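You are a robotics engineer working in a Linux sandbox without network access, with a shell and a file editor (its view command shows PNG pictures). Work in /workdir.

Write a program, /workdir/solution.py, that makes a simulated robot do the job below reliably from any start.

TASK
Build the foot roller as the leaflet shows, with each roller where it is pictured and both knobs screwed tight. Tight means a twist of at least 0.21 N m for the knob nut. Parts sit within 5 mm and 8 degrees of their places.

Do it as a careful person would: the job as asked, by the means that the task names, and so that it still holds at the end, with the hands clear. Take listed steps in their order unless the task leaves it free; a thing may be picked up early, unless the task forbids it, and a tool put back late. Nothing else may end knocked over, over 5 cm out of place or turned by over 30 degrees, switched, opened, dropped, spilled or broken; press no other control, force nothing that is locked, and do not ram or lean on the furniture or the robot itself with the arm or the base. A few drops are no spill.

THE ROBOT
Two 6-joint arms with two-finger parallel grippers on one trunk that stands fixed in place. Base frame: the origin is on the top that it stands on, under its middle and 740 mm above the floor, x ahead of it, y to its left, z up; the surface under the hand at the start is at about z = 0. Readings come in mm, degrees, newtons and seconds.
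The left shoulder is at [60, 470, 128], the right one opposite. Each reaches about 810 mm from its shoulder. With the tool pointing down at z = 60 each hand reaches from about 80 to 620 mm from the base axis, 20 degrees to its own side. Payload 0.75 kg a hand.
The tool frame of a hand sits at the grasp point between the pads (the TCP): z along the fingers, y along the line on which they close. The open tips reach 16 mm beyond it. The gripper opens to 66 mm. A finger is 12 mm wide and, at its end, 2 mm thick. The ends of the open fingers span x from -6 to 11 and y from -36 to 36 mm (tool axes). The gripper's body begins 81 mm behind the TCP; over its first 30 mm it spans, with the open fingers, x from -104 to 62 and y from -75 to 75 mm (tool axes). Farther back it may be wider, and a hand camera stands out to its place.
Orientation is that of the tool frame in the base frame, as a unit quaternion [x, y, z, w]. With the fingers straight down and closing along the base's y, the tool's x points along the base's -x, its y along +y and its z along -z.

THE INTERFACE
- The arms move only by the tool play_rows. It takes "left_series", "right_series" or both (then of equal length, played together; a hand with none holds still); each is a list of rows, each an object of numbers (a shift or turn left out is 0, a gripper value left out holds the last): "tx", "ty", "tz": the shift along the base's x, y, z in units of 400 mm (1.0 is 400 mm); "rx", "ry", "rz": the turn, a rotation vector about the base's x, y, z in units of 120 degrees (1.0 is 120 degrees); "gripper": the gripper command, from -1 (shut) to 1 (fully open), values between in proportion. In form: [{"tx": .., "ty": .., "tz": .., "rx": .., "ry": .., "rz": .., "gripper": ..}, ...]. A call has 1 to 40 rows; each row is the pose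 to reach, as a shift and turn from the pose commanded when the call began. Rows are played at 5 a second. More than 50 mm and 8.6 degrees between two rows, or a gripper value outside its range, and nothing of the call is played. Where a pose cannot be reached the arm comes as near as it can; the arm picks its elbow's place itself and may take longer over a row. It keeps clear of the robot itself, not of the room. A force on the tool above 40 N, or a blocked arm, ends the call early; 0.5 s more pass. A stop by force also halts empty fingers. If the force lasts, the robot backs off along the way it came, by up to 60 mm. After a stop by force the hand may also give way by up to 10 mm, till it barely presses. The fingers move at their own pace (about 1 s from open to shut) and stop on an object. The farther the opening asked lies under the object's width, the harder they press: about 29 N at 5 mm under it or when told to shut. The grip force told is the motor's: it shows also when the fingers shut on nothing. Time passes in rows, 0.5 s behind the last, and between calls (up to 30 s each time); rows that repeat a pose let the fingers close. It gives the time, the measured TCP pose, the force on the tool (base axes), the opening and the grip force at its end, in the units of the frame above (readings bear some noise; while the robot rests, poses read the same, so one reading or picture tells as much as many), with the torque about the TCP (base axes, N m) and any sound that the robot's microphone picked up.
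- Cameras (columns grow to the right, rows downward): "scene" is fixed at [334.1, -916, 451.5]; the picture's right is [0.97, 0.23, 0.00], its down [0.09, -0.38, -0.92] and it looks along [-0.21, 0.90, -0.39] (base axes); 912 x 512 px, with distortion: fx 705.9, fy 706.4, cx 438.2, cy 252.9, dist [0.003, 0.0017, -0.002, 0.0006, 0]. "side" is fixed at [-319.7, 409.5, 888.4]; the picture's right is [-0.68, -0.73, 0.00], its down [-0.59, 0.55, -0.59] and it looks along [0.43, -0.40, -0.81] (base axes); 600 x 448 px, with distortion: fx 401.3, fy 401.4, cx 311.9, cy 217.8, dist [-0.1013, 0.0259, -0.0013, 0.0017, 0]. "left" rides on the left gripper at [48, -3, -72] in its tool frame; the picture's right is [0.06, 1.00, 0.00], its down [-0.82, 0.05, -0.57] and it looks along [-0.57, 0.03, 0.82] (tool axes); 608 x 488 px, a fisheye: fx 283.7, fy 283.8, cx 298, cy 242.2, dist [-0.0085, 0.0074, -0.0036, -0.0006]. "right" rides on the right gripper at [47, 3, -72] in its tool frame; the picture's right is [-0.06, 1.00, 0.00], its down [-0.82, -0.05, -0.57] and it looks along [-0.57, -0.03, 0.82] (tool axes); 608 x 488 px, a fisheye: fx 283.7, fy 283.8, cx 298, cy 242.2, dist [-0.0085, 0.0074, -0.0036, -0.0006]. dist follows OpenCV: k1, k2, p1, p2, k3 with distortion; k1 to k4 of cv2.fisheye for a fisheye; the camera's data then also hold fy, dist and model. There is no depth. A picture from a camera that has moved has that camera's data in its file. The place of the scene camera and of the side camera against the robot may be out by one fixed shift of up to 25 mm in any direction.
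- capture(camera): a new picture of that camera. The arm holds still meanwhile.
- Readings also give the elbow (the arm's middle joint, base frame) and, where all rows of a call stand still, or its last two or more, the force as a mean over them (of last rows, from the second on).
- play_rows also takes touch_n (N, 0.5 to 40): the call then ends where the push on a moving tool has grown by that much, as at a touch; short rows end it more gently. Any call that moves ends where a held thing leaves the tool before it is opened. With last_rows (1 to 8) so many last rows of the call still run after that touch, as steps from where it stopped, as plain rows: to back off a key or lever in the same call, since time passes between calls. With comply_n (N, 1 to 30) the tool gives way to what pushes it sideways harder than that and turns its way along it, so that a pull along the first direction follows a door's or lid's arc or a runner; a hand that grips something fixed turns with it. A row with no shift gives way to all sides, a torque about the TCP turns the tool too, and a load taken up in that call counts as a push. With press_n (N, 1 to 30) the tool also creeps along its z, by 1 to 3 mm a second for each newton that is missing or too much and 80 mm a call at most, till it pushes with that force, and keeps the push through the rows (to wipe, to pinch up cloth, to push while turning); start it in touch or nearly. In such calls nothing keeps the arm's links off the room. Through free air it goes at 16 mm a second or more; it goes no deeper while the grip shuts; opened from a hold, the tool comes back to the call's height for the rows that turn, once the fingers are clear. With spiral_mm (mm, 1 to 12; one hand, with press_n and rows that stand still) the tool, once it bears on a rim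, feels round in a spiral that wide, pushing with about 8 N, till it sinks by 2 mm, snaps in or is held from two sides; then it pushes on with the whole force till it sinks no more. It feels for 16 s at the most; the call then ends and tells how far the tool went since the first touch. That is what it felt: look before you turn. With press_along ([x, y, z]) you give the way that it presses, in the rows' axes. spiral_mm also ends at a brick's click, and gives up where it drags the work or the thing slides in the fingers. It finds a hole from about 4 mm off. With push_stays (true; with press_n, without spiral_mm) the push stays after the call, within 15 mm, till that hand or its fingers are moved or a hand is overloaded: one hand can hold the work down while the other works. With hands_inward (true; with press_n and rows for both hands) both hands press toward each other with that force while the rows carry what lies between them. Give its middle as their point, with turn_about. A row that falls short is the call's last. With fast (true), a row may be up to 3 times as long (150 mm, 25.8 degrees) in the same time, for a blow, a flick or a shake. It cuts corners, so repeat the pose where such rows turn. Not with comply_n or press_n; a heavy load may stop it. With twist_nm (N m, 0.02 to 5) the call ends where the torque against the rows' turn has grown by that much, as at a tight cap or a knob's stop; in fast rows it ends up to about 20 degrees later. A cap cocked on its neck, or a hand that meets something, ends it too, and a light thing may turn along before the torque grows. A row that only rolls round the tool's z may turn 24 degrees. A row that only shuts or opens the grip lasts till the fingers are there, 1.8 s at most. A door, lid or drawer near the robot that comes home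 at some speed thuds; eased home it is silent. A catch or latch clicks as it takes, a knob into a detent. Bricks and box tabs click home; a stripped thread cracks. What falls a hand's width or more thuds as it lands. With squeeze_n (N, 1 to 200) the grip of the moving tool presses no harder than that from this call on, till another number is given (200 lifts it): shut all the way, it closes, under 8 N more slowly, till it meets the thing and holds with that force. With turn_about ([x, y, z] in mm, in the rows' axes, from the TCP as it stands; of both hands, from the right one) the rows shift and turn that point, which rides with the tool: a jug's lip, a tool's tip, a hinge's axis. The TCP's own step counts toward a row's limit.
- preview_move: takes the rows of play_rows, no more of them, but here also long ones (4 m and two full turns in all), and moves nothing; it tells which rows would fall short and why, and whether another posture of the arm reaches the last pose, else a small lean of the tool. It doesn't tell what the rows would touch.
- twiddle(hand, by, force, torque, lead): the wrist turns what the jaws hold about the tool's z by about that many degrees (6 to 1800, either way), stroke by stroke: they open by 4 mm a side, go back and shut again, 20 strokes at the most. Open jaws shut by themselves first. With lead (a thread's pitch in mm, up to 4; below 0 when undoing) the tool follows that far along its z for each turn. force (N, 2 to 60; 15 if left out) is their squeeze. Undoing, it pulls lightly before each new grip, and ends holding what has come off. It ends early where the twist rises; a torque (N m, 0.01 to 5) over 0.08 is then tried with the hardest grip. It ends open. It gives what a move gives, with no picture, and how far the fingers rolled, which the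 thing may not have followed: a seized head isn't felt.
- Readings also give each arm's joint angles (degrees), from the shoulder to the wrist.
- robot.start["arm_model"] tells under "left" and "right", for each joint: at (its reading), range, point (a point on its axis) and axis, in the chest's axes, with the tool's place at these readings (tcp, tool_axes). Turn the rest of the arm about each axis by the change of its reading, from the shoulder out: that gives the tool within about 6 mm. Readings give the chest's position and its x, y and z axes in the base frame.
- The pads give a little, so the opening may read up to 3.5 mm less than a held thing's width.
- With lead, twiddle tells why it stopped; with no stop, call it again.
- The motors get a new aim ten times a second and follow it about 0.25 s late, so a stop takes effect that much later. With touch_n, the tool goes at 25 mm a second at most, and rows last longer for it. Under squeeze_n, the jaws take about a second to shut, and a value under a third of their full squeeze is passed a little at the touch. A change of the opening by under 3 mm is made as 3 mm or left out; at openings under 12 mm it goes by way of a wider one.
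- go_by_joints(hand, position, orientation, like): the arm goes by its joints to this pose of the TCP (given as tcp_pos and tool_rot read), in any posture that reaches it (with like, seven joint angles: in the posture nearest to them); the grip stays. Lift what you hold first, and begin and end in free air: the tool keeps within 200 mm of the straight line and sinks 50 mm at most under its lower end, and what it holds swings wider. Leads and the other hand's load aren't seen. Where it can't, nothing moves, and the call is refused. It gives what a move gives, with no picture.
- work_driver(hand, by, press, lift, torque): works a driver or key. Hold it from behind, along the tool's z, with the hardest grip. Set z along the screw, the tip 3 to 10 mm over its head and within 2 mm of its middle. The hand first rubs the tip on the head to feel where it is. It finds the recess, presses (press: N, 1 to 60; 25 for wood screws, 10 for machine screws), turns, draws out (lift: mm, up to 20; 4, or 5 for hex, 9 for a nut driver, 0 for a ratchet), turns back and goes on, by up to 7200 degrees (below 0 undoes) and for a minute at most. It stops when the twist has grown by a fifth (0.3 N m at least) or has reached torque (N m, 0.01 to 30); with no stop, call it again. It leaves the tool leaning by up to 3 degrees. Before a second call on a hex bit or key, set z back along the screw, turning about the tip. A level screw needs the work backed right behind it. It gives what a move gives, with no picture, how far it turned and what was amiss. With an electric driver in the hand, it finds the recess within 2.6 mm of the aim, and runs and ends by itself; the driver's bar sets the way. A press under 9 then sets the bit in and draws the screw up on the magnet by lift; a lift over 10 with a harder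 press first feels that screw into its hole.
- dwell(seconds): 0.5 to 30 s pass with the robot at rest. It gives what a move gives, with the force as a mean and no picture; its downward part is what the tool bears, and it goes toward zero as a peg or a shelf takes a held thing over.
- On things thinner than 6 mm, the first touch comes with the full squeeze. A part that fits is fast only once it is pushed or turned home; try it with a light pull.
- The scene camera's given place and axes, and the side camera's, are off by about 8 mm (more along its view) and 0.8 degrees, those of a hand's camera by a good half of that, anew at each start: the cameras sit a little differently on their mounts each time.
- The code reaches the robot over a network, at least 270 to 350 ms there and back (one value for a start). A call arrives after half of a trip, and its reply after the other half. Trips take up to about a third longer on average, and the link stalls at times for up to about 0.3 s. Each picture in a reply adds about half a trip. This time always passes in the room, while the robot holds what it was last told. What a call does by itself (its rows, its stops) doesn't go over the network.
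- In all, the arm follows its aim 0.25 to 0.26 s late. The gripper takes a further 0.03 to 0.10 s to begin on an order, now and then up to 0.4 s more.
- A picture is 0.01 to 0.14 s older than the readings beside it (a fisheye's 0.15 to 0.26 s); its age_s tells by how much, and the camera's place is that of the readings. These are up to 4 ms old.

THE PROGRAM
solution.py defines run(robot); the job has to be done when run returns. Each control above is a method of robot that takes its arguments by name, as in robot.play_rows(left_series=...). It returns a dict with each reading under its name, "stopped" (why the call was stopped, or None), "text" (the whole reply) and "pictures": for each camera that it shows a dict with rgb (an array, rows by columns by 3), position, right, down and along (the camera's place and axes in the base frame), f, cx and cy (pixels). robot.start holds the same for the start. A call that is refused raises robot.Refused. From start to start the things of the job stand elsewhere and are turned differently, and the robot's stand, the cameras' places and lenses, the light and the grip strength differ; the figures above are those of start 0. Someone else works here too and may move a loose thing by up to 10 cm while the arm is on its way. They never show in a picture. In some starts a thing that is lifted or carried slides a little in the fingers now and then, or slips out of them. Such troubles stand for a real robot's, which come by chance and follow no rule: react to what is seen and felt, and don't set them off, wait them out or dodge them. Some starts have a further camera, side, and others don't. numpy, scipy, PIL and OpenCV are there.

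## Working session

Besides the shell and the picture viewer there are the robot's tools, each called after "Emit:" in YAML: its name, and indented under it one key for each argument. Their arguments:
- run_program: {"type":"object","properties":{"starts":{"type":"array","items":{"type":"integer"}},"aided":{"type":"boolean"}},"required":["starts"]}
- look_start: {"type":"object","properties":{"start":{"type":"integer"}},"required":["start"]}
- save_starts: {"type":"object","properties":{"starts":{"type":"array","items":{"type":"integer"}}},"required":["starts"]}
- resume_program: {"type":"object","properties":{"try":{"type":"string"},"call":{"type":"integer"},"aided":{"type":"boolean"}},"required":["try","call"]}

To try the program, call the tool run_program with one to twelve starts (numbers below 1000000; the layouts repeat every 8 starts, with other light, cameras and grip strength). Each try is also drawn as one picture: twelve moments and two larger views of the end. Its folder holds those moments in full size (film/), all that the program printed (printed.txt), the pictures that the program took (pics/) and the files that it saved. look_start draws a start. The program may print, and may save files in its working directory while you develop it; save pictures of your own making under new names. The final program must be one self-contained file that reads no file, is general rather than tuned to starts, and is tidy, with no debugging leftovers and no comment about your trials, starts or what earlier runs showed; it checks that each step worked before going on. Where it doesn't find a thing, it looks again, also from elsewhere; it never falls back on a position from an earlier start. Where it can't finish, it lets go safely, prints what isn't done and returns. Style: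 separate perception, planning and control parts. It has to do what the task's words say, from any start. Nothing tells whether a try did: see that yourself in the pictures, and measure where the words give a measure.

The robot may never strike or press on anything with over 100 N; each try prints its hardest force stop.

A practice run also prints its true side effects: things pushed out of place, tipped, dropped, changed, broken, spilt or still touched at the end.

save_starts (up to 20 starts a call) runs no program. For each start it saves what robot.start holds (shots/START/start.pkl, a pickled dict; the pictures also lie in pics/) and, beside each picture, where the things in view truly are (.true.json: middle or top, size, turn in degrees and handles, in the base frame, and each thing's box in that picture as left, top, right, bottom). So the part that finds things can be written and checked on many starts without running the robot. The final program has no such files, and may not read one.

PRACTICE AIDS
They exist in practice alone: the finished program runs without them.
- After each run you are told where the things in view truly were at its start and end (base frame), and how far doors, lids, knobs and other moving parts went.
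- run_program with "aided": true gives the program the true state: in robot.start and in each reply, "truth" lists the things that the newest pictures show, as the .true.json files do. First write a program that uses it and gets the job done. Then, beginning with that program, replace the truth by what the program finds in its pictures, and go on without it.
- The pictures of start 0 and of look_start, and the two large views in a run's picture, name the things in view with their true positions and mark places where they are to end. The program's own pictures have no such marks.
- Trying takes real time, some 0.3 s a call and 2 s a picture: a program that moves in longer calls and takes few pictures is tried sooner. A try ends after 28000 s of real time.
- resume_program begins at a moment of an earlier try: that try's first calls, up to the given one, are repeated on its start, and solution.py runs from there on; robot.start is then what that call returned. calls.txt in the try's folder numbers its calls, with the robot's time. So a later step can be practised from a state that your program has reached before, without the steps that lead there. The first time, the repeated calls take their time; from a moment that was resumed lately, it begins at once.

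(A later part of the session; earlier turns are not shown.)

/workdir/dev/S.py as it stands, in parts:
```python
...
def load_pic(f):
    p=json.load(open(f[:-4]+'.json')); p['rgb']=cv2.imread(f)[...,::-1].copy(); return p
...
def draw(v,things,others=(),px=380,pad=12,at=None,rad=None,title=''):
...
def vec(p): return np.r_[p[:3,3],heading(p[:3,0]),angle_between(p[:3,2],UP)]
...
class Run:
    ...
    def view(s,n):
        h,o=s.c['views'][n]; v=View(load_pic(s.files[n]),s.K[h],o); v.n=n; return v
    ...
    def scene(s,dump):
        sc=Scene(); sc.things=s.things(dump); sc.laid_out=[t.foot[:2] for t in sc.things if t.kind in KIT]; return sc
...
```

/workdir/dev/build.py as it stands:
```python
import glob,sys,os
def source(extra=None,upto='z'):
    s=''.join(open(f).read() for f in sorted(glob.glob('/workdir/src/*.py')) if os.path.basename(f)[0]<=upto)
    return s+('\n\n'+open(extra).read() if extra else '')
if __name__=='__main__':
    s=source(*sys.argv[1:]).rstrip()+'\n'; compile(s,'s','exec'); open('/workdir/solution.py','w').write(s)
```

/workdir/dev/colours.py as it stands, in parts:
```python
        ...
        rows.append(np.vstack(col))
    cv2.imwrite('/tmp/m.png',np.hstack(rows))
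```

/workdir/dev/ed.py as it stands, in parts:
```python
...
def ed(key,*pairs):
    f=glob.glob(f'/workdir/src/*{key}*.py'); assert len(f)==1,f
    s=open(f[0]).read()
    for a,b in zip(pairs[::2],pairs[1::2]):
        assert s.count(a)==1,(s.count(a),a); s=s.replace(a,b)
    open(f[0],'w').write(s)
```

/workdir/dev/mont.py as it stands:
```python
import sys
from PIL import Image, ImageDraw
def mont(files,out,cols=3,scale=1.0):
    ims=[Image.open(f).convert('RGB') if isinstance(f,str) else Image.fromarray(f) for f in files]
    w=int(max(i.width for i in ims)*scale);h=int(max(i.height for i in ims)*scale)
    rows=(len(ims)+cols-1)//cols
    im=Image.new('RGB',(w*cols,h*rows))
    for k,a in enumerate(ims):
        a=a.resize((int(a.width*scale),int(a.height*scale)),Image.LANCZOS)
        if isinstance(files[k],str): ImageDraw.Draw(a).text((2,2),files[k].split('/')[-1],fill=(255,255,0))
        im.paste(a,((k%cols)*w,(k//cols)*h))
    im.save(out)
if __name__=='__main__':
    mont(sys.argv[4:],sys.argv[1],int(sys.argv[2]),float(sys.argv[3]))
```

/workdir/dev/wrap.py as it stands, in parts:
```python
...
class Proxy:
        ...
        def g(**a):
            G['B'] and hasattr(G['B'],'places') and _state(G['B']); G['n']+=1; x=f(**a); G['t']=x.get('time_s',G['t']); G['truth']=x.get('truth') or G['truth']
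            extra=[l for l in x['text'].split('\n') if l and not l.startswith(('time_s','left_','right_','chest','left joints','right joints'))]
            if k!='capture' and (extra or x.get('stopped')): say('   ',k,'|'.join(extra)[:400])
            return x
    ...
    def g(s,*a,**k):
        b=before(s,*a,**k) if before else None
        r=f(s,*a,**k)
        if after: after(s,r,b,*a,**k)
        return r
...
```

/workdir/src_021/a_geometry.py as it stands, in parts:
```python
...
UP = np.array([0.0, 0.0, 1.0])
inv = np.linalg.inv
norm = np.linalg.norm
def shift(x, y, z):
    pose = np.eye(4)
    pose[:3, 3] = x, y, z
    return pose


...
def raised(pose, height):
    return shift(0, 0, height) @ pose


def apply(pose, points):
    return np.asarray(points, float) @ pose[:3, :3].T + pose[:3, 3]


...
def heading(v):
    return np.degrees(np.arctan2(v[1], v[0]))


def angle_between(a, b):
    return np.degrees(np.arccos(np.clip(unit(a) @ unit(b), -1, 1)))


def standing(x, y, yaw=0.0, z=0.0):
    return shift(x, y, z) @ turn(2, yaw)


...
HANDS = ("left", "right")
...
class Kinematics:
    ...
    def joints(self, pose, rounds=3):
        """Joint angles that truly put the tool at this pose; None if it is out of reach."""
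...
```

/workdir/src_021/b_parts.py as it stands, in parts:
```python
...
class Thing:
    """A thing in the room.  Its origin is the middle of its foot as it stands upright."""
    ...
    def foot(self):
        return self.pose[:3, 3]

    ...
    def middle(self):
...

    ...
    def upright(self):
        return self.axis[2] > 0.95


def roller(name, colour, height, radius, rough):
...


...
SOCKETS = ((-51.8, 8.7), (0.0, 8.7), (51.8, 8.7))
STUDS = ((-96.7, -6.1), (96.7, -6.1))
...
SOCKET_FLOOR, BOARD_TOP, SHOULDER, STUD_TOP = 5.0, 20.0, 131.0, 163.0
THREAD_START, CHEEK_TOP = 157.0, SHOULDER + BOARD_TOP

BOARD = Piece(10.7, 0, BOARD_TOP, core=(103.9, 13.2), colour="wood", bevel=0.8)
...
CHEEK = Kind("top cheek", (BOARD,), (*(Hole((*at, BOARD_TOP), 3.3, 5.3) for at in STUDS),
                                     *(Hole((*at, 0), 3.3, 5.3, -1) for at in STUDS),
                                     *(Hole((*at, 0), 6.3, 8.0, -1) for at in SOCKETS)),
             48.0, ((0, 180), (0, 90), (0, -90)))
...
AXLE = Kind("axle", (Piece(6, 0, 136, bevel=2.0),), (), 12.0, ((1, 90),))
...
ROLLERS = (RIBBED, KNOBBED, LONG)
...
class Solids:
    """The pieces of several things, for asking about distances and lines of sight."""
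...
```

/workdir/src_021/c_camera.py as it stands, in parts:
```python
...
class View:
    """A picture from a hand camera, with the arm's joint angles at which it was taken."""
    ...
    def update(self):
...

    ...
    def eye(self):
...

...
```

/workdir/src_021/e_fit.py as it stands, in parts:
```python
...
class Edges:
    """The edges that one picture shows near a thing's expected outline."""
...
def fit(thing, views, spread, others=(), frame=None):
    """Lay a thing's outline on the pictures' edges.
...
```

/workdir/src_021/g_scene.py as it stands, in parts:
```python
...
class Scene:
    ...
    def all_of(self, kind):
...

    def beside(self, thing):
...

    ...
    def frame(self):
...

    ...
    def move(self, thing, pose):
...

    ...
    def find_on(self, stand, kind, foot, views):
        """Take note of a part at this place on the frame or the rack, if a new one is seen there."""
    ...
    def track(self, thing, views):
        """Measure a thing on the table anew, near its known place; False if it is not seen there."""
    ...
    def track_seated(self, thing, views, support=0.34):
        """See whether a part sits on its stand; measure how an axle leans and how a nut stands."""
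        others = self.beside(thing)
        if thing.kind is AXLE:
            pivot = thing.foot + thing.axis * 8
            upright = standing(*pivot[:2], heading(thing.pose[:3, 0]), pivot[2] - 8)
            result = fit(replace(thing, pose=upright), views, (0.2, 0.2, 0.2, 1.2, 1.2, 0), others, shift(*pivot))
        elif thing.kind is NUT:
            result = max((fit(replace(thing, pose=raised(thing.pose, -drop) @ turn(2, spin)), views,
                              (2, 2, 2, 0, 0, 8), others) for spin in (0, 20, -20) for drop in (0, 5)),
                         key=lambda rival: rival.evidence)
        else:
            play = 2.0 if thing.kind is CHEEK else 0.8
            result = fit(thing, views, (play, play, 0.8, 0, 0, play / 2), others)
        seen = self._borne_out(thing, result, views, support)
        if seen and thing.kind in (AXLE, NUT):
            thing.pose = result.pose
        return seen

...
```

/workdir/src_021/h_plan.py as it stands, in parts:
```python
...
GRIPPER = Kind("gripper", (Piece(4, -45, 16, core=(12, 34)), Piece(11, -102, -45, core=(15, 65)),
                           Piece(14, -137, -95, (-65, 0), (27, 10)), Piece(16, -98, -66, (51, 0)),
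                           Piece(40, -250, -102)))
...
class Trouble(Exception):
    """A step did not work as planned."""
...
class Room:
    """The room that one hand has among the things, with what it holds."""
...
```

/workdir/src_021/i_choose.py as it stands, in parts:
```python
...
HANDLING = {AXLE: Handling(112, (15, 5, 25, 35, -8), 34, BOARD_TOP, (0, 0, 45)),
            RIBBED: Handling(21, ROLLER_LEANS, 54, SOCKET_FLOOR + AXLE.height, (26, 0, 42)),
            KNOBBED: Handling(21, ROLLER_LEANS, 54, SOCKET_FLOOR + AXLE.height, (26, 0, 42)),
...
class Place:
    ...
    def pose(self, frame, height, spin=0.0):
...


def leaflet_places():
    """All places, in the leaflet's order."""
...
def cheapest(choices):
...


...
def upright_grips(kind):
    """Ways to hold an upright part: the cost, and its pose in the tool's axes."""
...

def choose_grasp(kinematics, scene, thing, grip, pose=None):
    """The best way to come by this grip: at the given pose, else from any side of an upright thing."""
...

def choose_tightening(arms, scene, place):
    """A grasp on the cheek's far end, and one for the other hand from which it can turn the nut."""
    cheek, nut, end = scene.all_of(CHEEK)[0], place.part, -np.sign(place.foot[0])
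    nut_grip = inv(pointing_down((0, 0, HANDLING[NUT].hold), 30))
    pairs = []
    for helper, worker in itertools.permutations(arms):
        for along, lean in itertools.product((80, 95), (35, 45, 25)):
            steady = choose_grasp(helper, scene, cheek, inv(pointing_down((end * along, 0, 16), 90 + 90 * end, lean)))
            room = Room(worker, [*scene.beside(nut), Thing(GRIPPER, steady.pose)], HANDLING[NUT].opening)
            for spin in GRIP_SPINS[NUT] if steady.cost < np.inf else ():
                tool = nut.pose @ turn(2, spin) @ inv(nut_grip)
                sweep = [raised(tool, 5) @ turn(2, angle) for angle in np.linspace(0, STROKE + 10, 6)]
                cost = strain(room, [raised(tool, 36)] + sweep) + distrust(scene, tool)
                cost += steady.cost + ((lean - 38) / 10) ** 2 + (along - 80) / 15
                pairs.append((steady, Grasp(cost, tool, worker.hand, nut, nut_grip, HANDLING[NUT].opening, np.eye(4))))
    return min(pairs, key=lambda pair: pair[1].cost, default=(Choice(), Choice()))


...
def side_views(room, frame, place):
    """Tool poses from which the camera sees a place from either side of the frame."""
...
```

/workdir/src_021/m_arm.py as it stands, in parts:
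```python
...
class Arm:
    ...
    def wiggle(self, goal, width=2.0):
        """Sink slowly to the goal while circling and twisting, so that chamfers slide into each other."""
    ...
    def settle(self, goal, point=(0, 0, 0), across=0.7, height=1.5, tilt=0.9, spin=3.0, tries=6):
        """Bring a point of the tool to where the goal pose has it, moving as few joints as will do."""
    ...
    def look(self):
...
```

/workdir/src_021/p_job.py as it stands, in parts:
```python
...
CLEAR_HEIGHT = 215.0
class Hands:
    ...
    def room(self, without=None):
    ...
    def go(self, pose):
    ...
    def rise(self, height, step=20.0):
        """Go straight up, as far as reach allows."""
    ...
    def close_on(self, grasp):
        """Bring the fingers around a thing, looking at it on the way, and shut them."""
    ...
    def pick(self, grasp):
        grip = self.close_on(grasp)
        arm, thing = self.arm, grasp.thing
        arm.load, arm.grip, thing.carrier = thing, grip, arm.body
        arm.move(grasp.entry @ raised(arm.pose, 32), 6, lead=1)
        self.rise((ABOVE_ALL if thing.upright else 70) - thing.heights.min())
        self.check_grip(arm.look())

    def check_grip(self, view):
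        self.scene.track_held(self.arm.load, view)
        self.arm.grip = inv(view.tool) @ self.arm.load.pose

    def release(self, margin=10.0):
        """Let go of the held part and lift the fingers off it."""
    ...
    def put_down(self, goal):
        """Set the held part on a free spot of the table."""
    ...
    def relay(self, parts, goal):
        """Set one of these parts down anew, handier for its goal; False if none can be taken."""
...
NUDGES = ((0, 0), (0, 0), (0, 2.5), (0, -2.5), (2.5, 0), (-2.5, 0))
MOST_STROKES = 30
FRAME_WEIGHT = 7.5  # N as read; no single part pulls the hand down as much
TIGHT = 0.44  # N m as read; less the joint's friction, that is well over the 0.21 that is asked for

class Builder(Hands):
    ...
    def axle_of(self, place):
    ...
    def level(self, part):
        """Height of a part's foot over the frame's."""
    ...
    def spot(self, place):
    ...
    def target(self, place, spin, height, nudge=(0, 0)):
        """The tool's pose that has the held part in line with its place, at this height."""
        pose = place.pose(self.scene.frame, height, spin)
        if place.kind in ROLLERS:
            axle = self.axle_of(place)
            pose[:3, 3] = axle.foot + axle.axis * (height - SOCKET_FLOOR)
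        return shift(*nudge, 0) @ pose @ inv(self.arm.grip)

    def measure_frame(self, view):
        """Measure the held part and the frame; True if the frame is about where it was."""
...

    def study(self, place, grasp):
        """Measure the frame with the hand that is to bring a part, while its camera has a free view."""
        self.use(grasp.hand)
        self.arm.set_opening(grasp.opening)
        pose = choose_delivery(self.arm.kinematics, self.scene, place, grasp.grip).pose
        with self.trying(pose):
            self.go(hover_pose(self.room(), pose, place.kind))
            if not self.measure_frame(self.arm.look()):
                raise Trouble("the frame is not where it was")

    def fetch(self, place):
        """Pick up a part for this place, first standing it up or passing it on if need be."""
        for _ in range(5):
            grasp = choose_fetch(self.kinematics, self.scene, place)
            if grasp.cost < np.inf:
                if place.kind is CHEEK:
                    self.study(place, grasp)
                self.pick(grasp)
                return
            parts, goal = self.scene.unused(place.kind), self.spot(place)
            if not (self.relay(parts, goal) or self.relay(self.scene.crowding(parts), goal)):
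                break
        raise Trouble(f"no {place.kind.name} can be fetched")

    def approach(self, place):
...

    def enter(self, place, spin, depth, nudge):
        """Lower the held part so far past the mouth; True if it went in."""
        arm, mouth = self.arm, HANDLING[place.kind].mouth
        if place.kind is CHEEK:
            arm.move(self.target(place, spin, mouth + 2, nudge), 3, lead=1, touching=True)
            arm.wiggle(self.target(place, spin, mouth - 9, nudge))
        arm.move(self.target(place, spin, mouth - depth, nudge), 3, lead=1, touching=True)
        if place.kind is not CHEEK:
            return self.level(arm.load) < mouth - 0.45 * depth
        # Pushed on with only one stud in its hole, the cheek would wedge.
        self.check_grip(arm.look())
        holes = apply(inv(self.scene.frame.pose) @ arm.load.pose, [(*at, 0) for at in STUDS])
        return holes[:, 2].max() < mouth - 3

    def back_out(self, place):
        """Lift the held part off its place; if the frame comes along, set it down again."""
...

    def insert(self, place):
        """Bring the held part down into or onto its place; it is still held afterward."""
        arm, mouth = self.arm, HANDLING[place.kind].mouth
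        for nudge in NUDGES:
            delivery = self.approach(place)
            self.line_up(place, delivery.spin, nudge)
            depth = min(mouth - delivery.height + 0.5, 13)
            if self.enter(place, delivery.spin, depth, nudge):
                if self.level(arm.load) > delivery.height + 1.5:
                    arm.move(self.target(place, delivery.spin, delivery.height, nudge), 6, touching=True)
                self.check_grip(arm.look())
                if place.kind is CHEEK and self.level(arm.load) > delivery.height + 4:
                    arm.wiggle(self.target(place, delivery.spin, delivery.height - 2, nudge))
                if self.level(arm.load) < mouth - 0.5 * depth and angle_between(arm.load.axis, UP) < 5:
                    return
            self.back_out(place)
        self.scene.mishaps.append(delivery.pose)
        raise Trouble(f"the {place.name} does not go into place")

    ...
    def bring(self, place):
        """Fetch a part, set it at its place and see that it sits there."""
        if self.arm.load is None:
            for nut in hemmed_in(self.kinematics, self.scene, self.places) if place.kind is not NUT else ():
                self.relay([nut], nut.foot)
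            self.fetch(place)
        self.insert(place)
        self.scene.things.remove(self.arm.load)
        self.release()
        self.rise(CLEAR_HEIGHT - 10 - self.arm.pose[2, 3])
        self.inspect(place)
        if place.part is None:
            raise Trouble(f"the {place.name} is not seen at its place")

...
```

```bash
cd /workdir; cp dev/solution_021.py solution.py; grep -h "FILL\|track_seated axle\|move miss" runs/022_start126/out.txt | cut -c1-175 | sed -n 10,62p; awk '/FILL top cheek/,/FILL left knob/' runs/022_start126/out.txt | cut -c1-190
```

```text
#82 209s    track_seated axle ok 0.74/87 [269.5 387.1   4.0 -31.0   0.5] d [-0.0 -0.0 -0.0] err[ 3.1 -2.1 -1.0] ttilt 0 tyaw -91
#84 212s    track_seated axle ok 0.76/106 [269.2 386.9   3.5 -31.0   0.7] d [-0.0 -0.0  0.0] err[ 3.1 -2.3 -1.5] ttilt 0 tyaw -91
#98 245s    move miss [ 0.1 -0.1  0.5  0.1 -0.0 -0.3] F [ 0.0 -0.4  1.3] foot [195.3  69.7   8.4] 
#99 247s    move miss [ 0.2  0.1 -0.1  0.1 -0.0 -0.2] F [0.1 0.5 0.7] foot [195.4  69.9   5.8] 
#105 255s    track_seated axle ok 0.66/85 [195.1  69.6   5.8 -90.5   0.2] d [-0.0  0.0 -0.0] err[ 3.3 -2.5  0.8] ttilt 0 tyaw -136
#105 255s FILL left axle
#108 262s    track_seated axle ok 0.76/85 [268.4 341.1   3.5 -31.0   0.7] d [-0.1  0.0  0.0] err[ 3.1 -3.1 -1.5] ttilt 0 tyaw -91
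#110 265s    track_seated axle ok 0.75/106 [268.5 341.3   3.6 -31.0   0.9] d [0.0 0.0 0.0] err[ 3.5 -3.0 -1.4] ttilt 0 tyaw -91
#124 296s    move miss [ 0.2 -0.3  1.0 -0.0 -0.1 -0.2] F [ 0.0 -0.1  1.5] foot [196.0 121.4   8.4] 
#125 297s    move miss [ 0.2  0.0  0.2 -0.0 -0.1 -0.2] F [ 0.5 -1.8  1.8] foot [195.9 121.7   5.6] 
#131 306s    track_seated axle ok 0.65/83 [195.6 121.6   5.3 -90.6   0.3] d [-0.1 -0.0 -0.0] err[ 3.9 -2.6  0.3] ttilt 0 tyaw -121
#131 306s FILL ribbed roller of step 3
#145 336s    track_seated axle ok 0.77/62 [195.6 121.2   5.2 -90.5   0.2] d [ 0.0 -0.0 -0.0] err[ 3.8 -2.9  0.2] ttilt 0 tyaw -121
#149 345s    move miss [-0.3 -0.9  0.3 -0.3 -0.0 -0.1] F [-1.0 -0.4  1.3] foot [195.7 120.0 128.6] 
#150 350s    move miss [ 0.4 -0.8  0.6 -0.1 -0.1  0.4] F [ 0.1 -0.5  1.4] foot [196.2 120.3  53.9] 
#156 359s FILL long roller of step 3
#169 392s    track_seated axle ok 0.70/61 [195.2  69.5   5.2 -90.4   0.2] d [ 0.0  0.0 -0.0] err[ 3.4 -2.7  0.2] ttilt 0 tyaw -136
#174 402s    move miss [ 0.2 -0.8  1.9 -0.1 -0.0  0.1] F [ 0.4 -0.1  1.4] foot [195.8  68.2 130.2] 
#175 407s    move miss [-0.3 -0.2  2.1 -0.4  0.2  0.1] F [-0.4 -0.7  1.0] foot [194.9  68.8  55.3] 
#181 416s FILL knobbed roller of step 3
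#194 449s    track_seated axle ok 0.63/70 [194.8  17.4   5.2 -90.4   0.2] d [ 0.1  0.0 -0.0] err[ 4.1 -2.6  0.2] ttilt 0 tyaw -90
#201 462s    move miss [-0.1 -0.1  2.2 -0.2  0.0  0.2] F [-1.1  0.0  1.0] foot [195.1  17.2 130.4] 
#202 466s    move miss [ 0.5 -0.0  2.7 -0.4 -0.2  0.1] F [ 1.1 -0.3  0.4] foot [195.7  17.2  79.9] 
#208 474s FILL knobbed roller of step 4
#220 500s    track_seated axle ok 0.77/76 [195.6 121.4   5.2 -90.5   0.2] d [0.1 0.0 0.0] err[ 3.8 -2.7  0.2] ttilt 0 tyaw -121
#227 513s    move miss [ 0.3  0.3 -0.6  0.2 -0.2  0.0] F [-0.4  0.6  0.6] foot [196.5 121.6 127.7] 
#228 516s    move miss [ 1.1  1.0  1.2  0.2 -0.3  0.2] F [0.3 0.0 1.5] foot [197.0 122.3  86.5] 
#234 524s FILL ribbed roller of step 4
#247 553s    track_seated axle ok 0.69/65 [194.8  17.2   5.2 -90.3   0.2] d [-0.0 -0.0 -0.0] err[ 4.0 -2.9  0.2] ttilt 0 tyaw -90
#251 562s    move miss [-1.0  0.1 -0.7  0.1  0.0 -0.3] F [-0.1 -0.3  1.5] foot [194.1  17.1 127.5] 
#252 566s    move miss [-0.5  0.3  1.0 -0.1  0.0 -0.1] F [ 0.2 -1.2  0.7] foot [194.5  17.4  78.2] 
#258 574s FILL ribbed roller of step 5
#271 602s    track_seated axle ok 0.80/62 [195.4 120.9   5.3 -90.4   0.8] d [0.1 0.1 0.0] err[ 3.7 -2.7  0.3] ttilt 1 tyaw -122
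#275 612s    move miss [ 1.1  0.1 -0.4 -0.3 -0.1  0.1] F [0.7 0.1 1.3] foot [195.2 119.8 127.8] 
#276 615s    move miss [-0.2 -0.8 -0.8 -0.1  0.1  0.2] F [-0.4  0.4  1.3] foot [194.4 119.5  76.5] 
#282 624s FILL long roller of step 5
#296 660s    track_seated axle ok 0.77/60 [194.9  69.6   5.2 -90.7   0.3] d [ 0.0 -0.1  0.0] err[ 3.0 -2.1  0.2] ttilt 0 tyaw -136
#304 675s    move miss [-0.2  0.1  0.4 -0.3  0.0  0.1] F [0.8 0.5 1.5] foot [194.9  70.0 128.6] 
#305 678s    move miss [ 0.6 -0.1  0.5 -0.2  0.1 -0.2] F [-0.3  1.6  1.4] foot [195.6  69.7  77.7] 
#311 686s FILL knobbed roller of step 5
#326 717s    track_seated axle ok 0.65/62 [194.8  17.0   5.2 -90.7   0.5] d [ 0.1 -0.0 -0.0] err[ 3.2 -2.0  0.2] ttilt 1 tyaw -92
#333 730s    move miss [-0.3  0.4  1.6  0.1 -0.0  0.1] F [0.8 0.1 1.2] foot [193.4  17.4 129.7] 
#334 734s    move miss [ 0.2 -0.0  2.3  0.2 -0.2  0.3] F [0.3 0.5 1.2] foot [194.4  17.0  87.5] 
#340 742s FILL knobbed roller of step 6
#353 779s    track_seated axle ok 0.70/68 [195.6 119.5   5.3 -90.3   1.2] d [ 0.0  0.1 -0.0] err[ 3.7 -3.6  0.2] ttilt 2 tyaw -122
#363 796s    move miss [ 0.9 -1.4  1.6 -0.2 -0.2 -0.2] F [ 0.3 -0.8  1.3] foot [195.1 116.1 129.8] 
#364 798s    move miss [ 1.4 -1.0  1.7 -0.3 -0.6 -0.4] F [ 1.0 -0.4  1.4] foot [195.9 116.7 111.0] 
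#370 806s FILL ribbed roller of step 6
#383 842s    track_seated axle ok 0.80/48 [194.4  17.6   5.2 -90.2   0.2] d [-0.1  0.0  0.0] err[ 3.5 -2.5  0.2] ttilt 0 tyaw -93
#388 853s    move miss [ 0.4  1.2  1.3  0.2  0.1 -0.2] F [ 0.1 -0.3  1.6] foot [195.1  18.8 129.5] 
#389 855s    move miss [-0.2  0.3  1.4  0.4 -0.1 -0.0] F [0.7 0.1 0.6] foot [194.4  17.9 110.6] 
#395 863s FILL top cheek
#417 918s    move miss [ 0.2 -1.8  0.5 -0.0 -0.0  0.5] F [-1.0 -0.7 -0.8] foot [187.2  67.5 165.8] 
#395 863s FILL top cheek
#399 879s    track frame ok 0.59/461 [187.0  69.3   0.3 -90.2   0.0] d [0.7 0.2 0.0] err[ 4.0 -2.7 -0.2] ttilt 0 tyaw -91
#399 879s  close_on top cheek right [ 266.1 -186.4   20.7  -85.4  160.0] cost 6.6
#402 886s    track top cheek ok 0.86/129 [ 266.1 -186.7    1.0  -85.5    0.0] d [ 0.0 -0.4  0.3] err[ 4.1 -1.7  1.0] ttilt 0 tyaw -86
#404 890s    track top cheek ok 0.83/169 [ 266.0 -187.6    1.2  -85.4    0.0] d [-0.2 -0.9  0.2] err[ 4.0 -2.6  1.2] ttilt 0 tyaw -86
#406 895s    settle True 1 [0.7 0.2 0.2] [0.6 0.2 0.2] F [-0.6  0.0  1.0]
#407 896s    grip 47.5 29.3
#410 903s    track_held top cheek ok 0.70/114 [ 263.9 -188.8  185.6  -85.4    0.5] d [-0.4  0.1  0.1] err[ 4.0 -2.7  0.6] ttilt 1 tyaw -86
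#412 908s    track_held top cheek ok 0.71/115 [ 88.5 100.5 199.3 -90.1   0.3] d [ 0.0 -0.1  0.0] err[ 3.4 -2.5  0.3] ttilt 0 tyaw -90
#412 908s    track frame ok 0.65/204 [186.7  69.5   0.3 -90.1   0.0] d [-0.3  0.2  0.0] err[ 3.7 -2.5 -0.2] ttilt 0 tyaw -91
#412 908s  line_up 0.0 (0, 0)
#415 916s    settle True 1 [0.6 0.2 0.1] [-0.2  0.1  0.1] F [1.7 5.8 0.6]
#416 916s    track_held top cheek ok 0.75/115 [186.0  69.0 170.4 -90.2   0.3] d [-0.0 -0.1  0.0] err[ 3.0 -3.1  0.4] ttilt 0 tyaw -90
#417 918s    move miss [ 0.2 -1.8  0.5 -0.0 -0.0  0.5] F [-1.0 -0.7 -0.8] foot [187.2  67.5 165.8] 
#419 929s    move miss [-0.1 -0.2 -0.5  0.1 -0.1  0.2] F [-0.1  3.0  0.3] foot [186.9  69.2 149.7] 
#420 929s    track_held top cheek ok 0.73/114 [186.7  68.8 149.8 -90.0   0.1] d [-0.0 -0.1  0.0] err[ 3.6 -3.2  0.8] ttilt 0 tyaw -90
#421 932s    move miss [-0.2  0.3  7.5  0.5 -0.3  0.1] F [ 0.1 -2.3 13.0] foot [186.8  69.9 138.8] 
#422 932s    track_held top cheek ok 0.75/119 [186.8  70.6 138.9 -90.2   3.6] d [-0.0  0.9  0.2] err[ 3.8 -3.1  0.8] ttilt 4 tyaw -90
#428 948s    track_seated top cheek ok 0.78/167 [186.9  69.4 131.3 -90.2   0.0] d [-0.8 -1.3  0.6] err[ 3.9 -0.6  0.3] ttilt 0 tyaw -90
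#428 948s    track frame ok 0.75/173 [186.1  69.2   0.3 -89.9   0.0] d [-0.8 -0.2  0.0] err[ 3.1 -1.8 -0.2] ttilt 0 tyaw -90
#428 948s FILL left knob nut
```

```bash
cd /workdir; for r in runs/018* runs/020*; do echo -n "$(basename $r) tilts: "; awk '/FILL ribbed roller of step 5/,/FILL top cheek/' $r/out.txt | grep "track_seated axle" | sed 's/.*axle \(ok\|FAIL\) \([^ ]*\) \[\([^]]*\)\].*/\2 \3/' | awk '{printf "%s(%s) ",$NF,$1}'; echo -n " cheek z: "; awk '/FILL top cheek/,/FILL left knob/' $r/out.txt | grep "track_held top" | tail -1 | sed 's/.*cheek \(ok\|FAIL\) \([^ ]*\) \[\([^]]*\)\].*/\3/' | awk '{printf "%s tilt %s ",$3,$5}';  awk '/FILL top cheek/,/FILL left knob/' $r/out.txt | grep "track_seated top" | tail -1 | sed 's/.*cheek \(ok\|FAIL\) \([^ ]*\) .* d \(.*\)/\2 \3/'; done; cat runs/021_start126/pics/489_right.json | head -c 900
```

```text
018_start100 tilts: 0.2(0.81/59) 0.2(0.78/47) 0.3(0.69/58) 0.2(0.70/58) 0.2(0.77/60)  cheek z: 131.8 tilt 0.1 0.74/184 [0.5 0.3 0.7] 
018_start101 tilts: 0.5(0.77/60) 0.3(0.71/54) 0.2(0.57/61) 0.3(0.67/60) 0.2(0.77/59)  cheek z: 133.2 tilt 0.1 0.81/185 [0.1 0.9 0.3] 
018_start102 tilts: 0.2(0.76/60) 0.1(0.80/59) 0.1(0.66/59) 0.2(0.73/63) 0.2(0.79/53)  cheek z: 136.3 tilt 0.9 0.77/162 [0.2 0.4 0.1] 
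018_start103 tilts: 0.6(0.81/60) 0.1(0.80/62) 0.2(0.75/61) 0.4(0.74/61) 0.2(0.75/59)  cheek z: 132.8 tilt 0.2 0.79/208 [-0.2  0.3  1.1] 
018_start104 tilts: 0.4(0.79/63) 0.2(0.79/48) 0.1(0.66/59) 0.3(0.75/59) 0.1(0.73/63)  cheek z: 132.7 tilt 0.7 0.81/196 [-0.1  0.1  0.1] 
018_start105 tilts: 0.1(0.79/59) 0.2(0.74/55) 0.2(0.73/63) 0.4(0.75/61) 0.1(0.75/59)  cheek z: 44.9 tilt 0.2 018_start106 tilts: 0.4(0.79/60) 0.2(0.70/53) 0.3(0.62/58) 0.3(0.70/58) 0.2(0.69/61)  cheek z: 133.1 tilt 0.6 0.80/186 [-0.6 -0.5  1.4] 
018_start107 tilts: 2.2(0.77/60) 0.2(0.83/49) 1.1(0.68/62) 0.7(0.69/61) 1.7(0.66/59)  cheek z: 132.2 tilt 0.5 0.71/196 [0.0 0.4 0.2] 
018_start108 tilts: 0.1(0.78/59) 0.3(0.85/49) 0.4(0.65/60) 1.3(0.74/57) 0.3(0.75/59)  cheek z: 132.6 tilt 0.6 0.54/171 [-1.0 -1.3  1.2] 
018_start109 tilts: 0.5(0.71/60) 0.4(0.78/55) 0.3(0.72/64) 0.4(0.75/63) 0.3(0.72/60)  cheek z: 133.8 tilt 0.4 0.81/180 [-0.3  0.3  1.2] 
018_start110 tilts: 0.3(0.77/61) 0.2(0.71/58) 0.1(0.71/68) 0.1(0.74/45) 0.2(0.74/66) 0.8(0.81/51)  cheek z: 133.9 tilt 1.2 0.78/154 [-0.6  0.4  0.2] 
018_start111 tilts: 0.4(0.76/61) 0.1(0.78/59) 0.1(0.66/58) 0.2(0.72/59) 0.3(0.77/61)  cheek z: 132.9 tilt 0.2 0.79/198 [0.2 0.5 0.7] 
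020_start112 tilts: 0.2(0.76/60) 0.0(0.70/50) 0.8(0.74/60) 0.3(0.73/60) 1.0(0.66/58)  cheek z: 132.2 tilt 0.2 0.78/196 [-0.1  0.2 -0.2] 
020_start113 tilts: 0.3(0.74/61) 0.1(0.78/55) 0.2(0.74/61) 0.2(0.78/61) 0.2(0.74/62)  cheek z: 131.4 tilt 0.3 0.79/177 [-0.5  1.1  0.1] 
020_start114 tilts: 0.4(0.71/59) 0.3(0.72/53) 0.5(0.66/59) 0.5(0.73/59) 0.2(0.68/60)  cheek z: 132.9 tilt 0.2 0.82/180 [0.4 0.2 0.8] 
020_start115 tilts: 1.7(0.79/63) 0.1(0.85/45) 0.2(0.71/60) 1.2(0.74/59) 0.2(0.74/60)  cheek z: 133.0 tilt 0.1 0.79/178 [-0.7  1.2  0.2] 
020_start116 tilts: 0.0(0.80/59) 0.4(0.62/49) 0.4(0.59/59) 0.2(0.71/59) 0.3(0.72/60)  cheek z: 134.0 tilt 0.2 0.78/178 [-1.2 -1.1  0.3] 
020_start117 tilts: 0.2(0.80/57) 0.4(0.80/52) 0.4(0.64/59) 0.0(0.73/58) 0.4(0.74/61)  cheek z: 132.4 tilt 0.2 0.81/174 [-1.0  0.2  0.8] 
020_start118 tilts: 0.0(0.76/59) 0.3(0.77/58) 0.1(0.76/67) 0.1(0.69/67) 0.2(0.80/52)  cheek z: 134.0 tilt 0.2 0.80/161 [-0.3  0.2  0.2] 
020_start119 tilts: 0.3(0.78/58) 0.2(0.82/59) 0.3(0.70/61) 0.1(0.71/59) 0.1(0.74/58)  cheek z: 132.4 tilt 0.1 0.77/179 [0.0 1.5 1.2] 
020_start120 tilts: 0.9(0.81/60) 0.0(0.82/46) 0.3(0.63/60) 0.8(0.72/59) 0.2(0.75/61)  cheek z: 133.9 tilt 0.3 0.71/189 [-0.4  1.3  0.9] 
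020_start121 tilts: 1.4(0.80/59) 0.2(0.80/53) 0.7(0.74/60) 2.1(0.72/60) 0.7(0.79/63)  cheek z: 139.6 tilt 1.2 0.80/175 [-0.4  0.6  0.7] 
020_start122 tilts: 0.6(0.74/60) 0.4(0.69/52) 0.5(0.47/59) 0.5(0.68/61) 0.8(0.72/61)  cheek z: 133.2 tilt 0.3 0.80/170 [-0.0 -1.7  0.9] 
020_start123 tilts: 0.2(0.75/59) 0.1(0.83/50) 0.8(0.72/61) 1.1(0.77/58) 0.5(0.66/58)  cheek z: 131.9 tilt 0.1 0.77/174 [-0.1 -1.1  0.8] 
{"position": [186.3, -4.8, 256.8], "right": [-0.999, 0.0225, 0.0366], "down": [0.0428, 0.5809, 0.8129], "along": [-0.003, 0.8137, -0.5813], "f": 283.7, "cx": 298.0, "cy": 242.2, "fy": 283.8, "dist": [-0.0085, 0.0074, -0.0036, -0.0006], "model": "fisheye", "age_s": 0.208}
```

```bash
cd /workdir/dev; cat > evallean.py <<'E'
from S import *
def offsets(sc,v):
    out=[]
    for a in sorted(sc.all_of(AXLE),key=lambda a:apply(inv(sc.frame.pose),a.foot)[0]):
        at=min(SOCKETS,key=lambda s:norm(apply(inv(sc.frame.pose),a.foot)[:2]-s))
        pivot=a.foot+a.axis*8; up=standing(*pivot[:2],0,pivot[2]-8)
        r=fit(replace(a,pose=up),[v],(0.2,0.2,0.2,1.2,1.2,0),sc.beside(a),shift(*pivot))
        o=apply(inv(sc.frame.pose),replace(a,pose=r.pose).top)[:2]-at
        out.append(f'({o[0]:4.1f} {o[1]:4.1f}) {r.support:.2f}/{r.count:2d}')
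    return ' '.join(out)
def cheek(sc,v):
    t=Thing(CHEEK,sc.frame.pose@shift(0,0,SHOULDER),sc.frame); O=[x for x in sc.things if x.kind is not CHEEK]
    R=[fit(replace(t,pose=raised(t.pose,h)),[v],(2,2,2,0,0,1),O) for h in (0,9)]
    return ' '.join(f'z {r.pose[2,3]-sc.frame.foot[2]:.1f} {r.support:.2f}/{r.count}' for r in R)
for d in sorted(glob.glob('/workdir/runs/020*'))+['/workdir/runs/022_start126']:
    R=Run(d); st=R.c['states']
    n0=min(n for n in st if sum(st[n]['done'])==13); n=min(k for k in R.files if k>n0)
    n1=min(n for n in st if sum(st[n]['done'])==14)
    print(d[-8:],n,offsets(R.scene(st[n]['things']),R.view(n)),'|',cheek(R.scene(st[n1]['things']),R.view(n1)))
sc=R.scene(st[n]['things']); P='/workdir/runs/021_start126/pics/'
v=View(load_pic(P+'458_right.png'),R.K['right'],66); print(sc.track(sc.frame,[v]),sc.track(sc.frame,[v]),vec(sc.frame.pose))
print('021_126',offsets(sc,v),'|',cheek(sc,View(load_pic(P+'489_right.png'),R.K['right'],58)))
mont([draw(v,sc.all_of(AXLE),sc.things,px=700,pad=60),v.rgb],'/tmp/m.png',2)
E
python3 evallean.py
```

```text
start112 402 (-0.1 -0.4) 0.69/41 ( 0.1 -0.4) 0.75/44 (-0.9 -0.1) 0.66/44 | z 130.8 0.78/196 z 131.0 0.78/196
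start113 456 ( 0.3  0.3) 0.79/44 ( 0.3  0.2) 0.79/45 (-0.1  0.1) 0.00/ 0 | z 131.1 0.79/179 z 131.3 0.79/179
start114 421 (-1.2  1.1) 0.66/43 ( 1.0 -0.4) 0.74/45 (-0.5  0.3) 0.71/19 | z 131.9 0.81/182 z 132.0 0.82/182
start115 411 ( 2.3  1.3) 0.68/44 (-0.1  0.4) 0.76/45 (-0.0  0.1) 0.00/ 0 | z 131.2 0.79/179 z 131.4 0.79/179
start116 438 ( 1.1 -0.2) 0.73/43 (-0.2 -0.3) 0.67/45 (-0.1  0.1) 0.00/ 0 | z 131.4 0.78/177 z 131.5 0.78/177
start117 417 (-1.0  0.6) 0.67/45 ( 0.2  0.2) 0.74/44 (-0.0  0.1) 0.00/ 0 | z 131.8 0.81/174 z 132.0 0.81/174
start118 400 ( 0.0 -0.3) 0.71/15 ( 0.1 -0.1) 0.75/46 (-0.0  0.1) 0.00/ 0 | z 131.2 0.79/162 z 131.3 0.79/162
start119 404 (-0.2 -0.0) 0.81/15 ( 0.6  0.2) 0.74/44 (-0.1  0.2) 0.00/ 0 | z 132.2 0.76/186 z 132.4 0.76/187
start120 441 (-0.0  0.1) 0.00/ 0 (-0.6  0.6) 0.72/46 (-0.1  0.2) 0.00/ 0 | z 132.0 0.71/191 z 132.1 0.71/191
start121 471 (-1.6 -5.3) 0.48/43 ( 0.0  0.9) 0.77/45 (-0.0  0.1) 0.00/ 0 | z 131.7 0.80/176 z 131.9 0.80/176
start122 449 (-0.1 -0.4) 0.65/45 (-0.1  0.3) 0.76/46 ( 0.0  0.2) 0.00/ 0 | z 131.9 0.80/175 z 132.1 0.80/175
start123 422 ( 1.9  0.2) 0.73/45 (-0.5 -0.9) 0.78/47 (-0.0  0.0) 0.00/ 0 | z 131.9 0.77/174 z 132.0 0.78/174
start126 399 ( 3.5 -1.0) 0.76/45 (-0.3 -0.3) 0.72/46 (-0.0  0.1) 0.00/ 0 | z 131.7 0.79/167 z 131.8 0.79/167
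True True [186.59  70.35   0.27 -90.58   0.  ]
021_126 ( 6.7 -0.9) 0.78/45 ( 0.1  0.3) 0.70/46 (-0.0  0.1) 0.00/ 0 | z 136.8 0.36/163 z 136.3 0.46/163
```

View /tmp/m.png

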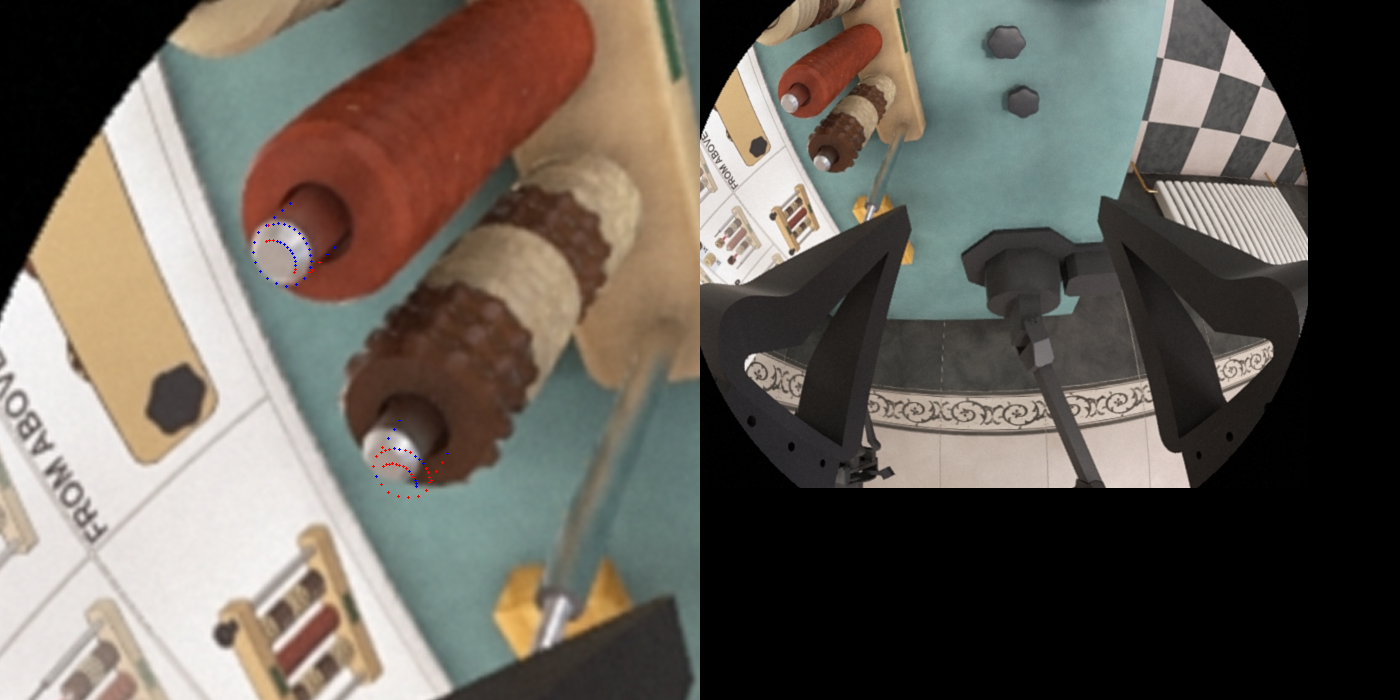

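```bash
cd /workdir/dev; python3 - <<'E'
from ed import ed
ed('b_parts', "THREAD_START, CHEEK_TOP = 157.0, SHOULDER + BOARD_TOP\n", "AXLE_TOP, THREAD_START, CHEEK_TOP = 141.0, 157.0, SHOULDER + BOARD_TOP\n")
s=open('/workdir/src/i_choose.py').read().replace('SOCKET_FLOOR + AXLE.height','AXLE_TOP'); open('/workdir/src/i_choose.py','w').write(s)
ed('i_choose', '''def choose_tightening(''', '''def choose_regrip(arms, scene, thing):
    """The best hand and grasp for taking hold of an upright part where it sits."""
    ways = [(cost, choose_grasp(kinematics, scene, thing, grip))
            for (cost, grip), kinematics in itertools.product(upright_grips(thing.kind), arms)]
    return cheapest(replace(grasp, cost=cost + grasp.cost) for cost, grasp in ways)


def choose_tightening(''')
ed('g_scene', '''        else:
            play = 2.0 if thing.kind is CHEEK else 0.8
            result = fit(thing, views, (play, play, 0.8, 0, 0, play / 2), others)
''', '''        elif thing.kind is CHEEK:
            result = max((fit(replace(thing, pose=raised(thing.pose, lift)), views, (2, 2, 2, 0, 1.5, 1), others,
                              thing.pose) for lift in (0, 9)), key=lambda rival: rival.evidence)
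            if result.pose[2, 3] > thing.foot[2] + 4:
                return False
        else:
            result = fit(thing, views, (0.8, 0.8, 0.8, 0, 0, 0.4), others)
''')
ed('p_job', '''MOST_STROKES = 30
''', '''MOST_STROKES = 30
MOST_LEAN = 1.2  # of an axle; the chamfers lead it into its hole in the cheek from about 1.8
''', '''        """The tool's pose that has the held part in line with its place, at this height."""
        pose = place.pose(self.scene.frame, height, spin)
        if place.kind in ROLLERS:
''', '''        """The tool's pose that has the held part in line with its place, at this height.

        A roller meets its axle's top wherever that leans to; farther down it stands the axle upright.
        """
        pose = place.pose(self.scene.frame, height, spin)
        if place.kind in ROLLERS and height > AXLE_TOP - 20:
''', '''    def study(self, place, grasp):''', '''    def centre(self, place, spin, height, nudge=(0, 0)):
        """Bring a roller that is held on its axle exactly over the socket."""
        goal = self.target(place, spin, height, nudge)
        self.arm.settle(goal, self.arm.grip[:3, 3], across=0.8, height=3, tilt=1.5, tries=3)

    def straighten(self, axle):
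        """Stand a leaning axle upright by its top roller."""
        place = [p for p in self.places if p.kind in ROLLERS and self.axle_of(p) is axle][-1]
        frame, part, height = self.scene.frame, place.part, place.foot[2]
        part.pose = standing(*(axle.foot + axle.axis * (part.middle[2] - axle.foot[2]))[:2], 0, part.foot[2])
        grasp = choose_regrip(self.kinematics, self.scene, part)
        if grasp.cost < np.inf:
            grip = self.close_on(grasp)
            self.arm.load, self.arm.grip = part, grip
            spin = heading(part.pose[:3, 0]) - heading(frame.pose[:3, 0])
            self.arm.move(self.target(place, spin, height + 3), 1.5, lead=1, touching=True)
            self.centre(place, spin, height + 3)
            self.release()
            self.rise(CLEAR_HEIGHT - 10 - self.arm.pose[2, 3])
        part.pose, part.carrier = place.pose(frame, height), frame

    def true_up(self, place):
        """Look at the axles from beside the frame, and right those that would miss the cheek's holes."""
        scene = self.scene
        for _ in range(3):
            for pose in itertools.islice(side_views(self.room(), scene.frame, place), 1):
                self.go(pose)
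            view = self.arm.look()
            if not self.measure_frame(view):
                continue
            leaning = [axle for axle in scene.all_of(AXLE)
                       if scene.track_seated(axle, [view], 0.44) and angle_between(axle.axis, UP) > MOST_LEAN]
            if not leaning:
                return
            for axle in leaning:
                self.straighten(axle)

    def study(self, place, grasp):''', '''    def enter(self, place, spin, depth, nudge):''', '''    def highest_hole(self, holes):
        """Measure the held cheek for the level of the highest of these holes in its underside."""
        self.check_grip(self.arm.look())
        return apply(inv(self.scene.frame.pose) @ self.arm.load.pose, [(*at, 0) for at in holes])[:, 2].max()

    def enter(self, place, spin, depth, nudge):''', '''        self.check_grip(arm.look())
        holes = apply(inv(self.scene.frame.pose) @ arm.load.pose, [(*at, 0) for at in STUDS])
        return holes[:, 2].max() < mouth - 3
''', '''        return self.highest_hole(STUDS) < mouth - 3
''', '''    def insert(self, place):''', '''    def work_home(self, place, nudge):
        """Work the cheek down over the axles; if one stays in its way, put it aside again."""
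        height = self.highest_hole(SOCKETS)
        for _ in range(2):
            if height > SHOULDER + 4:
                self.arm.wiggle(self.target(place, 0, SHOULDER - 2, nudge))
                height = self.highest_hole(SOCKETS)
        if height > AXLE_TOP - 3:
            self.back_out(place)
            self.put_down(self.spot(place))
            raise Trouble(f"the {place.name} does not go down over the axles")

    def insert(self, place):''', '''                self.check_grip(arm.look())
                if place.kind is CHEEK and self.level(arm.load) > delivery.height + 4:
                    arm.wiggle(self.target(place, delivery.spin, delivery.height - 2, nudge))
                if self.level(arm.load) < mouth - 0.5 * depth and angle_between(arm.load.axis, UP) < 5:
                    return
''', '''                if place.kind is CHEEK:
                    self.work_home(place, nudge)
                    return
                self.check_grip(arm.look())
                if self.level(arm.load) < mouth - 0.5 * depth and angle_between(arm.load.axis, UP) < 5:
                    if place.kind in ROLLERS:
                        self.centre(place, delivery.spin, delivery.height, nudge)
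                    return
''', '''                self.relay([nut], nut.foot)
            self.fetch(place)
''', '''                self.relay([nut], nut.foot)
            if place.kind is CHEEK:
                self.true_up(place)
            self.fetch(place)
''')
E
cat > evallean2.py <<'E'
from S import *
import S
_f=fit; L=[]
def f2(*a,**k): r=_f(*a,**k); L.append(r); return r
S.fit=f2
def cheek(sc,v):
    sc.things=[t for t in sc.things if t.kind is not CHEEK]; L.clear()
    ok=sc.find_on(sc.frame,CHEEK,(0,0,SHOULDER),[v]); r=max(L,key=lambda r:r.evidence)
    return f'{bool(ok)} z {r.pose[2,3]-sc.frame.foot[2]:.1f} tilt {vec(r.pose)[4]:.1f} {r.support:.2f}/{r.count}'
P=leaflet_places()
for d in sorted(glob.glob('/workdir/runs/020*'))+['/workdir/runs/022_start126']:
    R=Run(d); st=R.c['states']
    n0=min(n for n in st if sum(st[n]['done'])==13); n1=min(n for n in st if sum(st[n]['done'])==14)
    sc=R.scene(st[n0]['things']); sc.things=[t for t in sc.things if t.kind is not GRIPPER]; out=[]
    for h in HANDS:
        K=R.K[h]; poses=list(side_views(Room(K,sc.things,47),sc.frame,P[13]))
        if not poses: out.append(h+' NONE'); continue
        v=R.view(min(k for k in R.files if R.c['views'][k][0]==h)); v.opening=47; v.q=K.joints(poses[0]); v.update()
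        out.append(h+str([int(Edges(a,v,Solids(sc.beside(a)),np.eye(4),np.zeros(6),0).count) for a in sc.all_of(AXLE)]))
    t=time.time(); G=[choose_regrip(list(R.K.values()),sc,x) for x in sc.things if x.kind in ROLLERS and x.crown>120]
    print(d[-8:],st[n0]['hand'],*out,[f'{g.hand[0]}{g.cost:.1f}' for g in G],f'{time.time()-t:.1f}s','|',cheek(R.scene(st[n1]['things']),R.view(n1)))
sc=R.scene(st[n0]['things']); Q='/workdir/runs/021_start126/pics/'
sc.track(sc.frame,[View(load_pic(Q+'458_right.png'),R.K['right'],66)]); sc.things=[t for t in sc.things if t.kind is not GRIPPER]
print('021_126',cheek(sc,View(load_pic(Q+'489_right.png'),R.K['right'],58)))
E
python3 evallean2.py; ls /workdir/runs/021_start126/pics/*.png | grep -v /000_ | grep -n "454_left"; grep capture /workdir/runs/021_start126/calls.txt | sed -n 112,122p
```

```text
start112 left left[12, 13, 14] right[13, 13, 12] ['r0.0', 'l0.1', 'r0.0'] 2.0s | True z 131.0 tilt 0.2 0.78/196
start113 left left[13, 13, 14] right[7, 13, 12] ['l0.0', 'l0.1', 'r0.0'] 1.8s | True z 131.3 tilt 0.2 0.79/181
start114 right left[13, 13, 12] right[12, 13, 6] ['r0.0', 'r0.2', 'l0.0'] 1.8s | True z 132.1 tilt 0.2 0.82/182
start115 left left[7, 13, 13] right[13, 13, 12] ['r0.0', 'l0.1', 'r0.0'] 1.9s | True z 131.3 tilt 0.0 0.79/179
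start116 left left[13, 13, 14] right[13, 13, 12] ['l0.0', 'l0.1', 'r0.0'] 1.8s | True z 131.4 tilt 0.2 0.79/177
start117 right left[14, 13, 12] right[12, 13, 14] ['l0.0', 'r0.2', 'l0.0'] 1.9s | True z 132.0 tilt 0.1 0.82/175
start118 left left[12, 13, 13] right[13, 12, 12] ['l0.0', 'l0.1', 'l0.0'] 1.6s | True z 131.2 tilt 0.0 0.79/162
start119 left left[12, 13, 13] right[13, 12, 12] ['l0.0', 'l0.1', 'r0.0'] 1.7s | True z 132.2 tilt 0.0 0.76/187
start120 left left[12, 13, 13] right[14, 14, 13] ['r0.0', 'l0.1', 'r0.0'] 2.0s | True z 132.0 tilt 0.1 0.71/191
start121 left left[13, 13, 14] right[13, 13, 7] ['l0.0', 'l0.1', 'r0.0'] 1.9s | True z 131.9 tilt 0.0 0.80/176
start122 right left[6, 13, 12] right[12, 13, 6] ['r0.0', 'r0.2', 'l0.0'] 1.8s | True z 131.9 tilt 0.2 0.80/176
start123 left left[13, 13, 13] right[14, 13, 12] ['r0.0', 'l0.1', 'r0.0'] 1.9s | True z 132.0 tilt 0.0 0.78/174
start126 left left[8, 13, 13] right[13, 13, 12] ['l0.0', 'l0.1', 'l0.0'] 1.7s | True z 131.8 tilt 0.0 0.79/167
021_126 False z 138.4 tilt 3.8 0.77/173
118:/workdir/runs/021_start126/pics/454_left.png
377 824.4 s capture
379 828.0 s capture
386 842.6 s capture
388 850.8 s capture
394 859.9 s capture
397 866.2 s capture
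402 874.2 s capture
406 890.2 s capture
409 897.5 s capture
411 900.9 s capture
418 915.5 s capture
```

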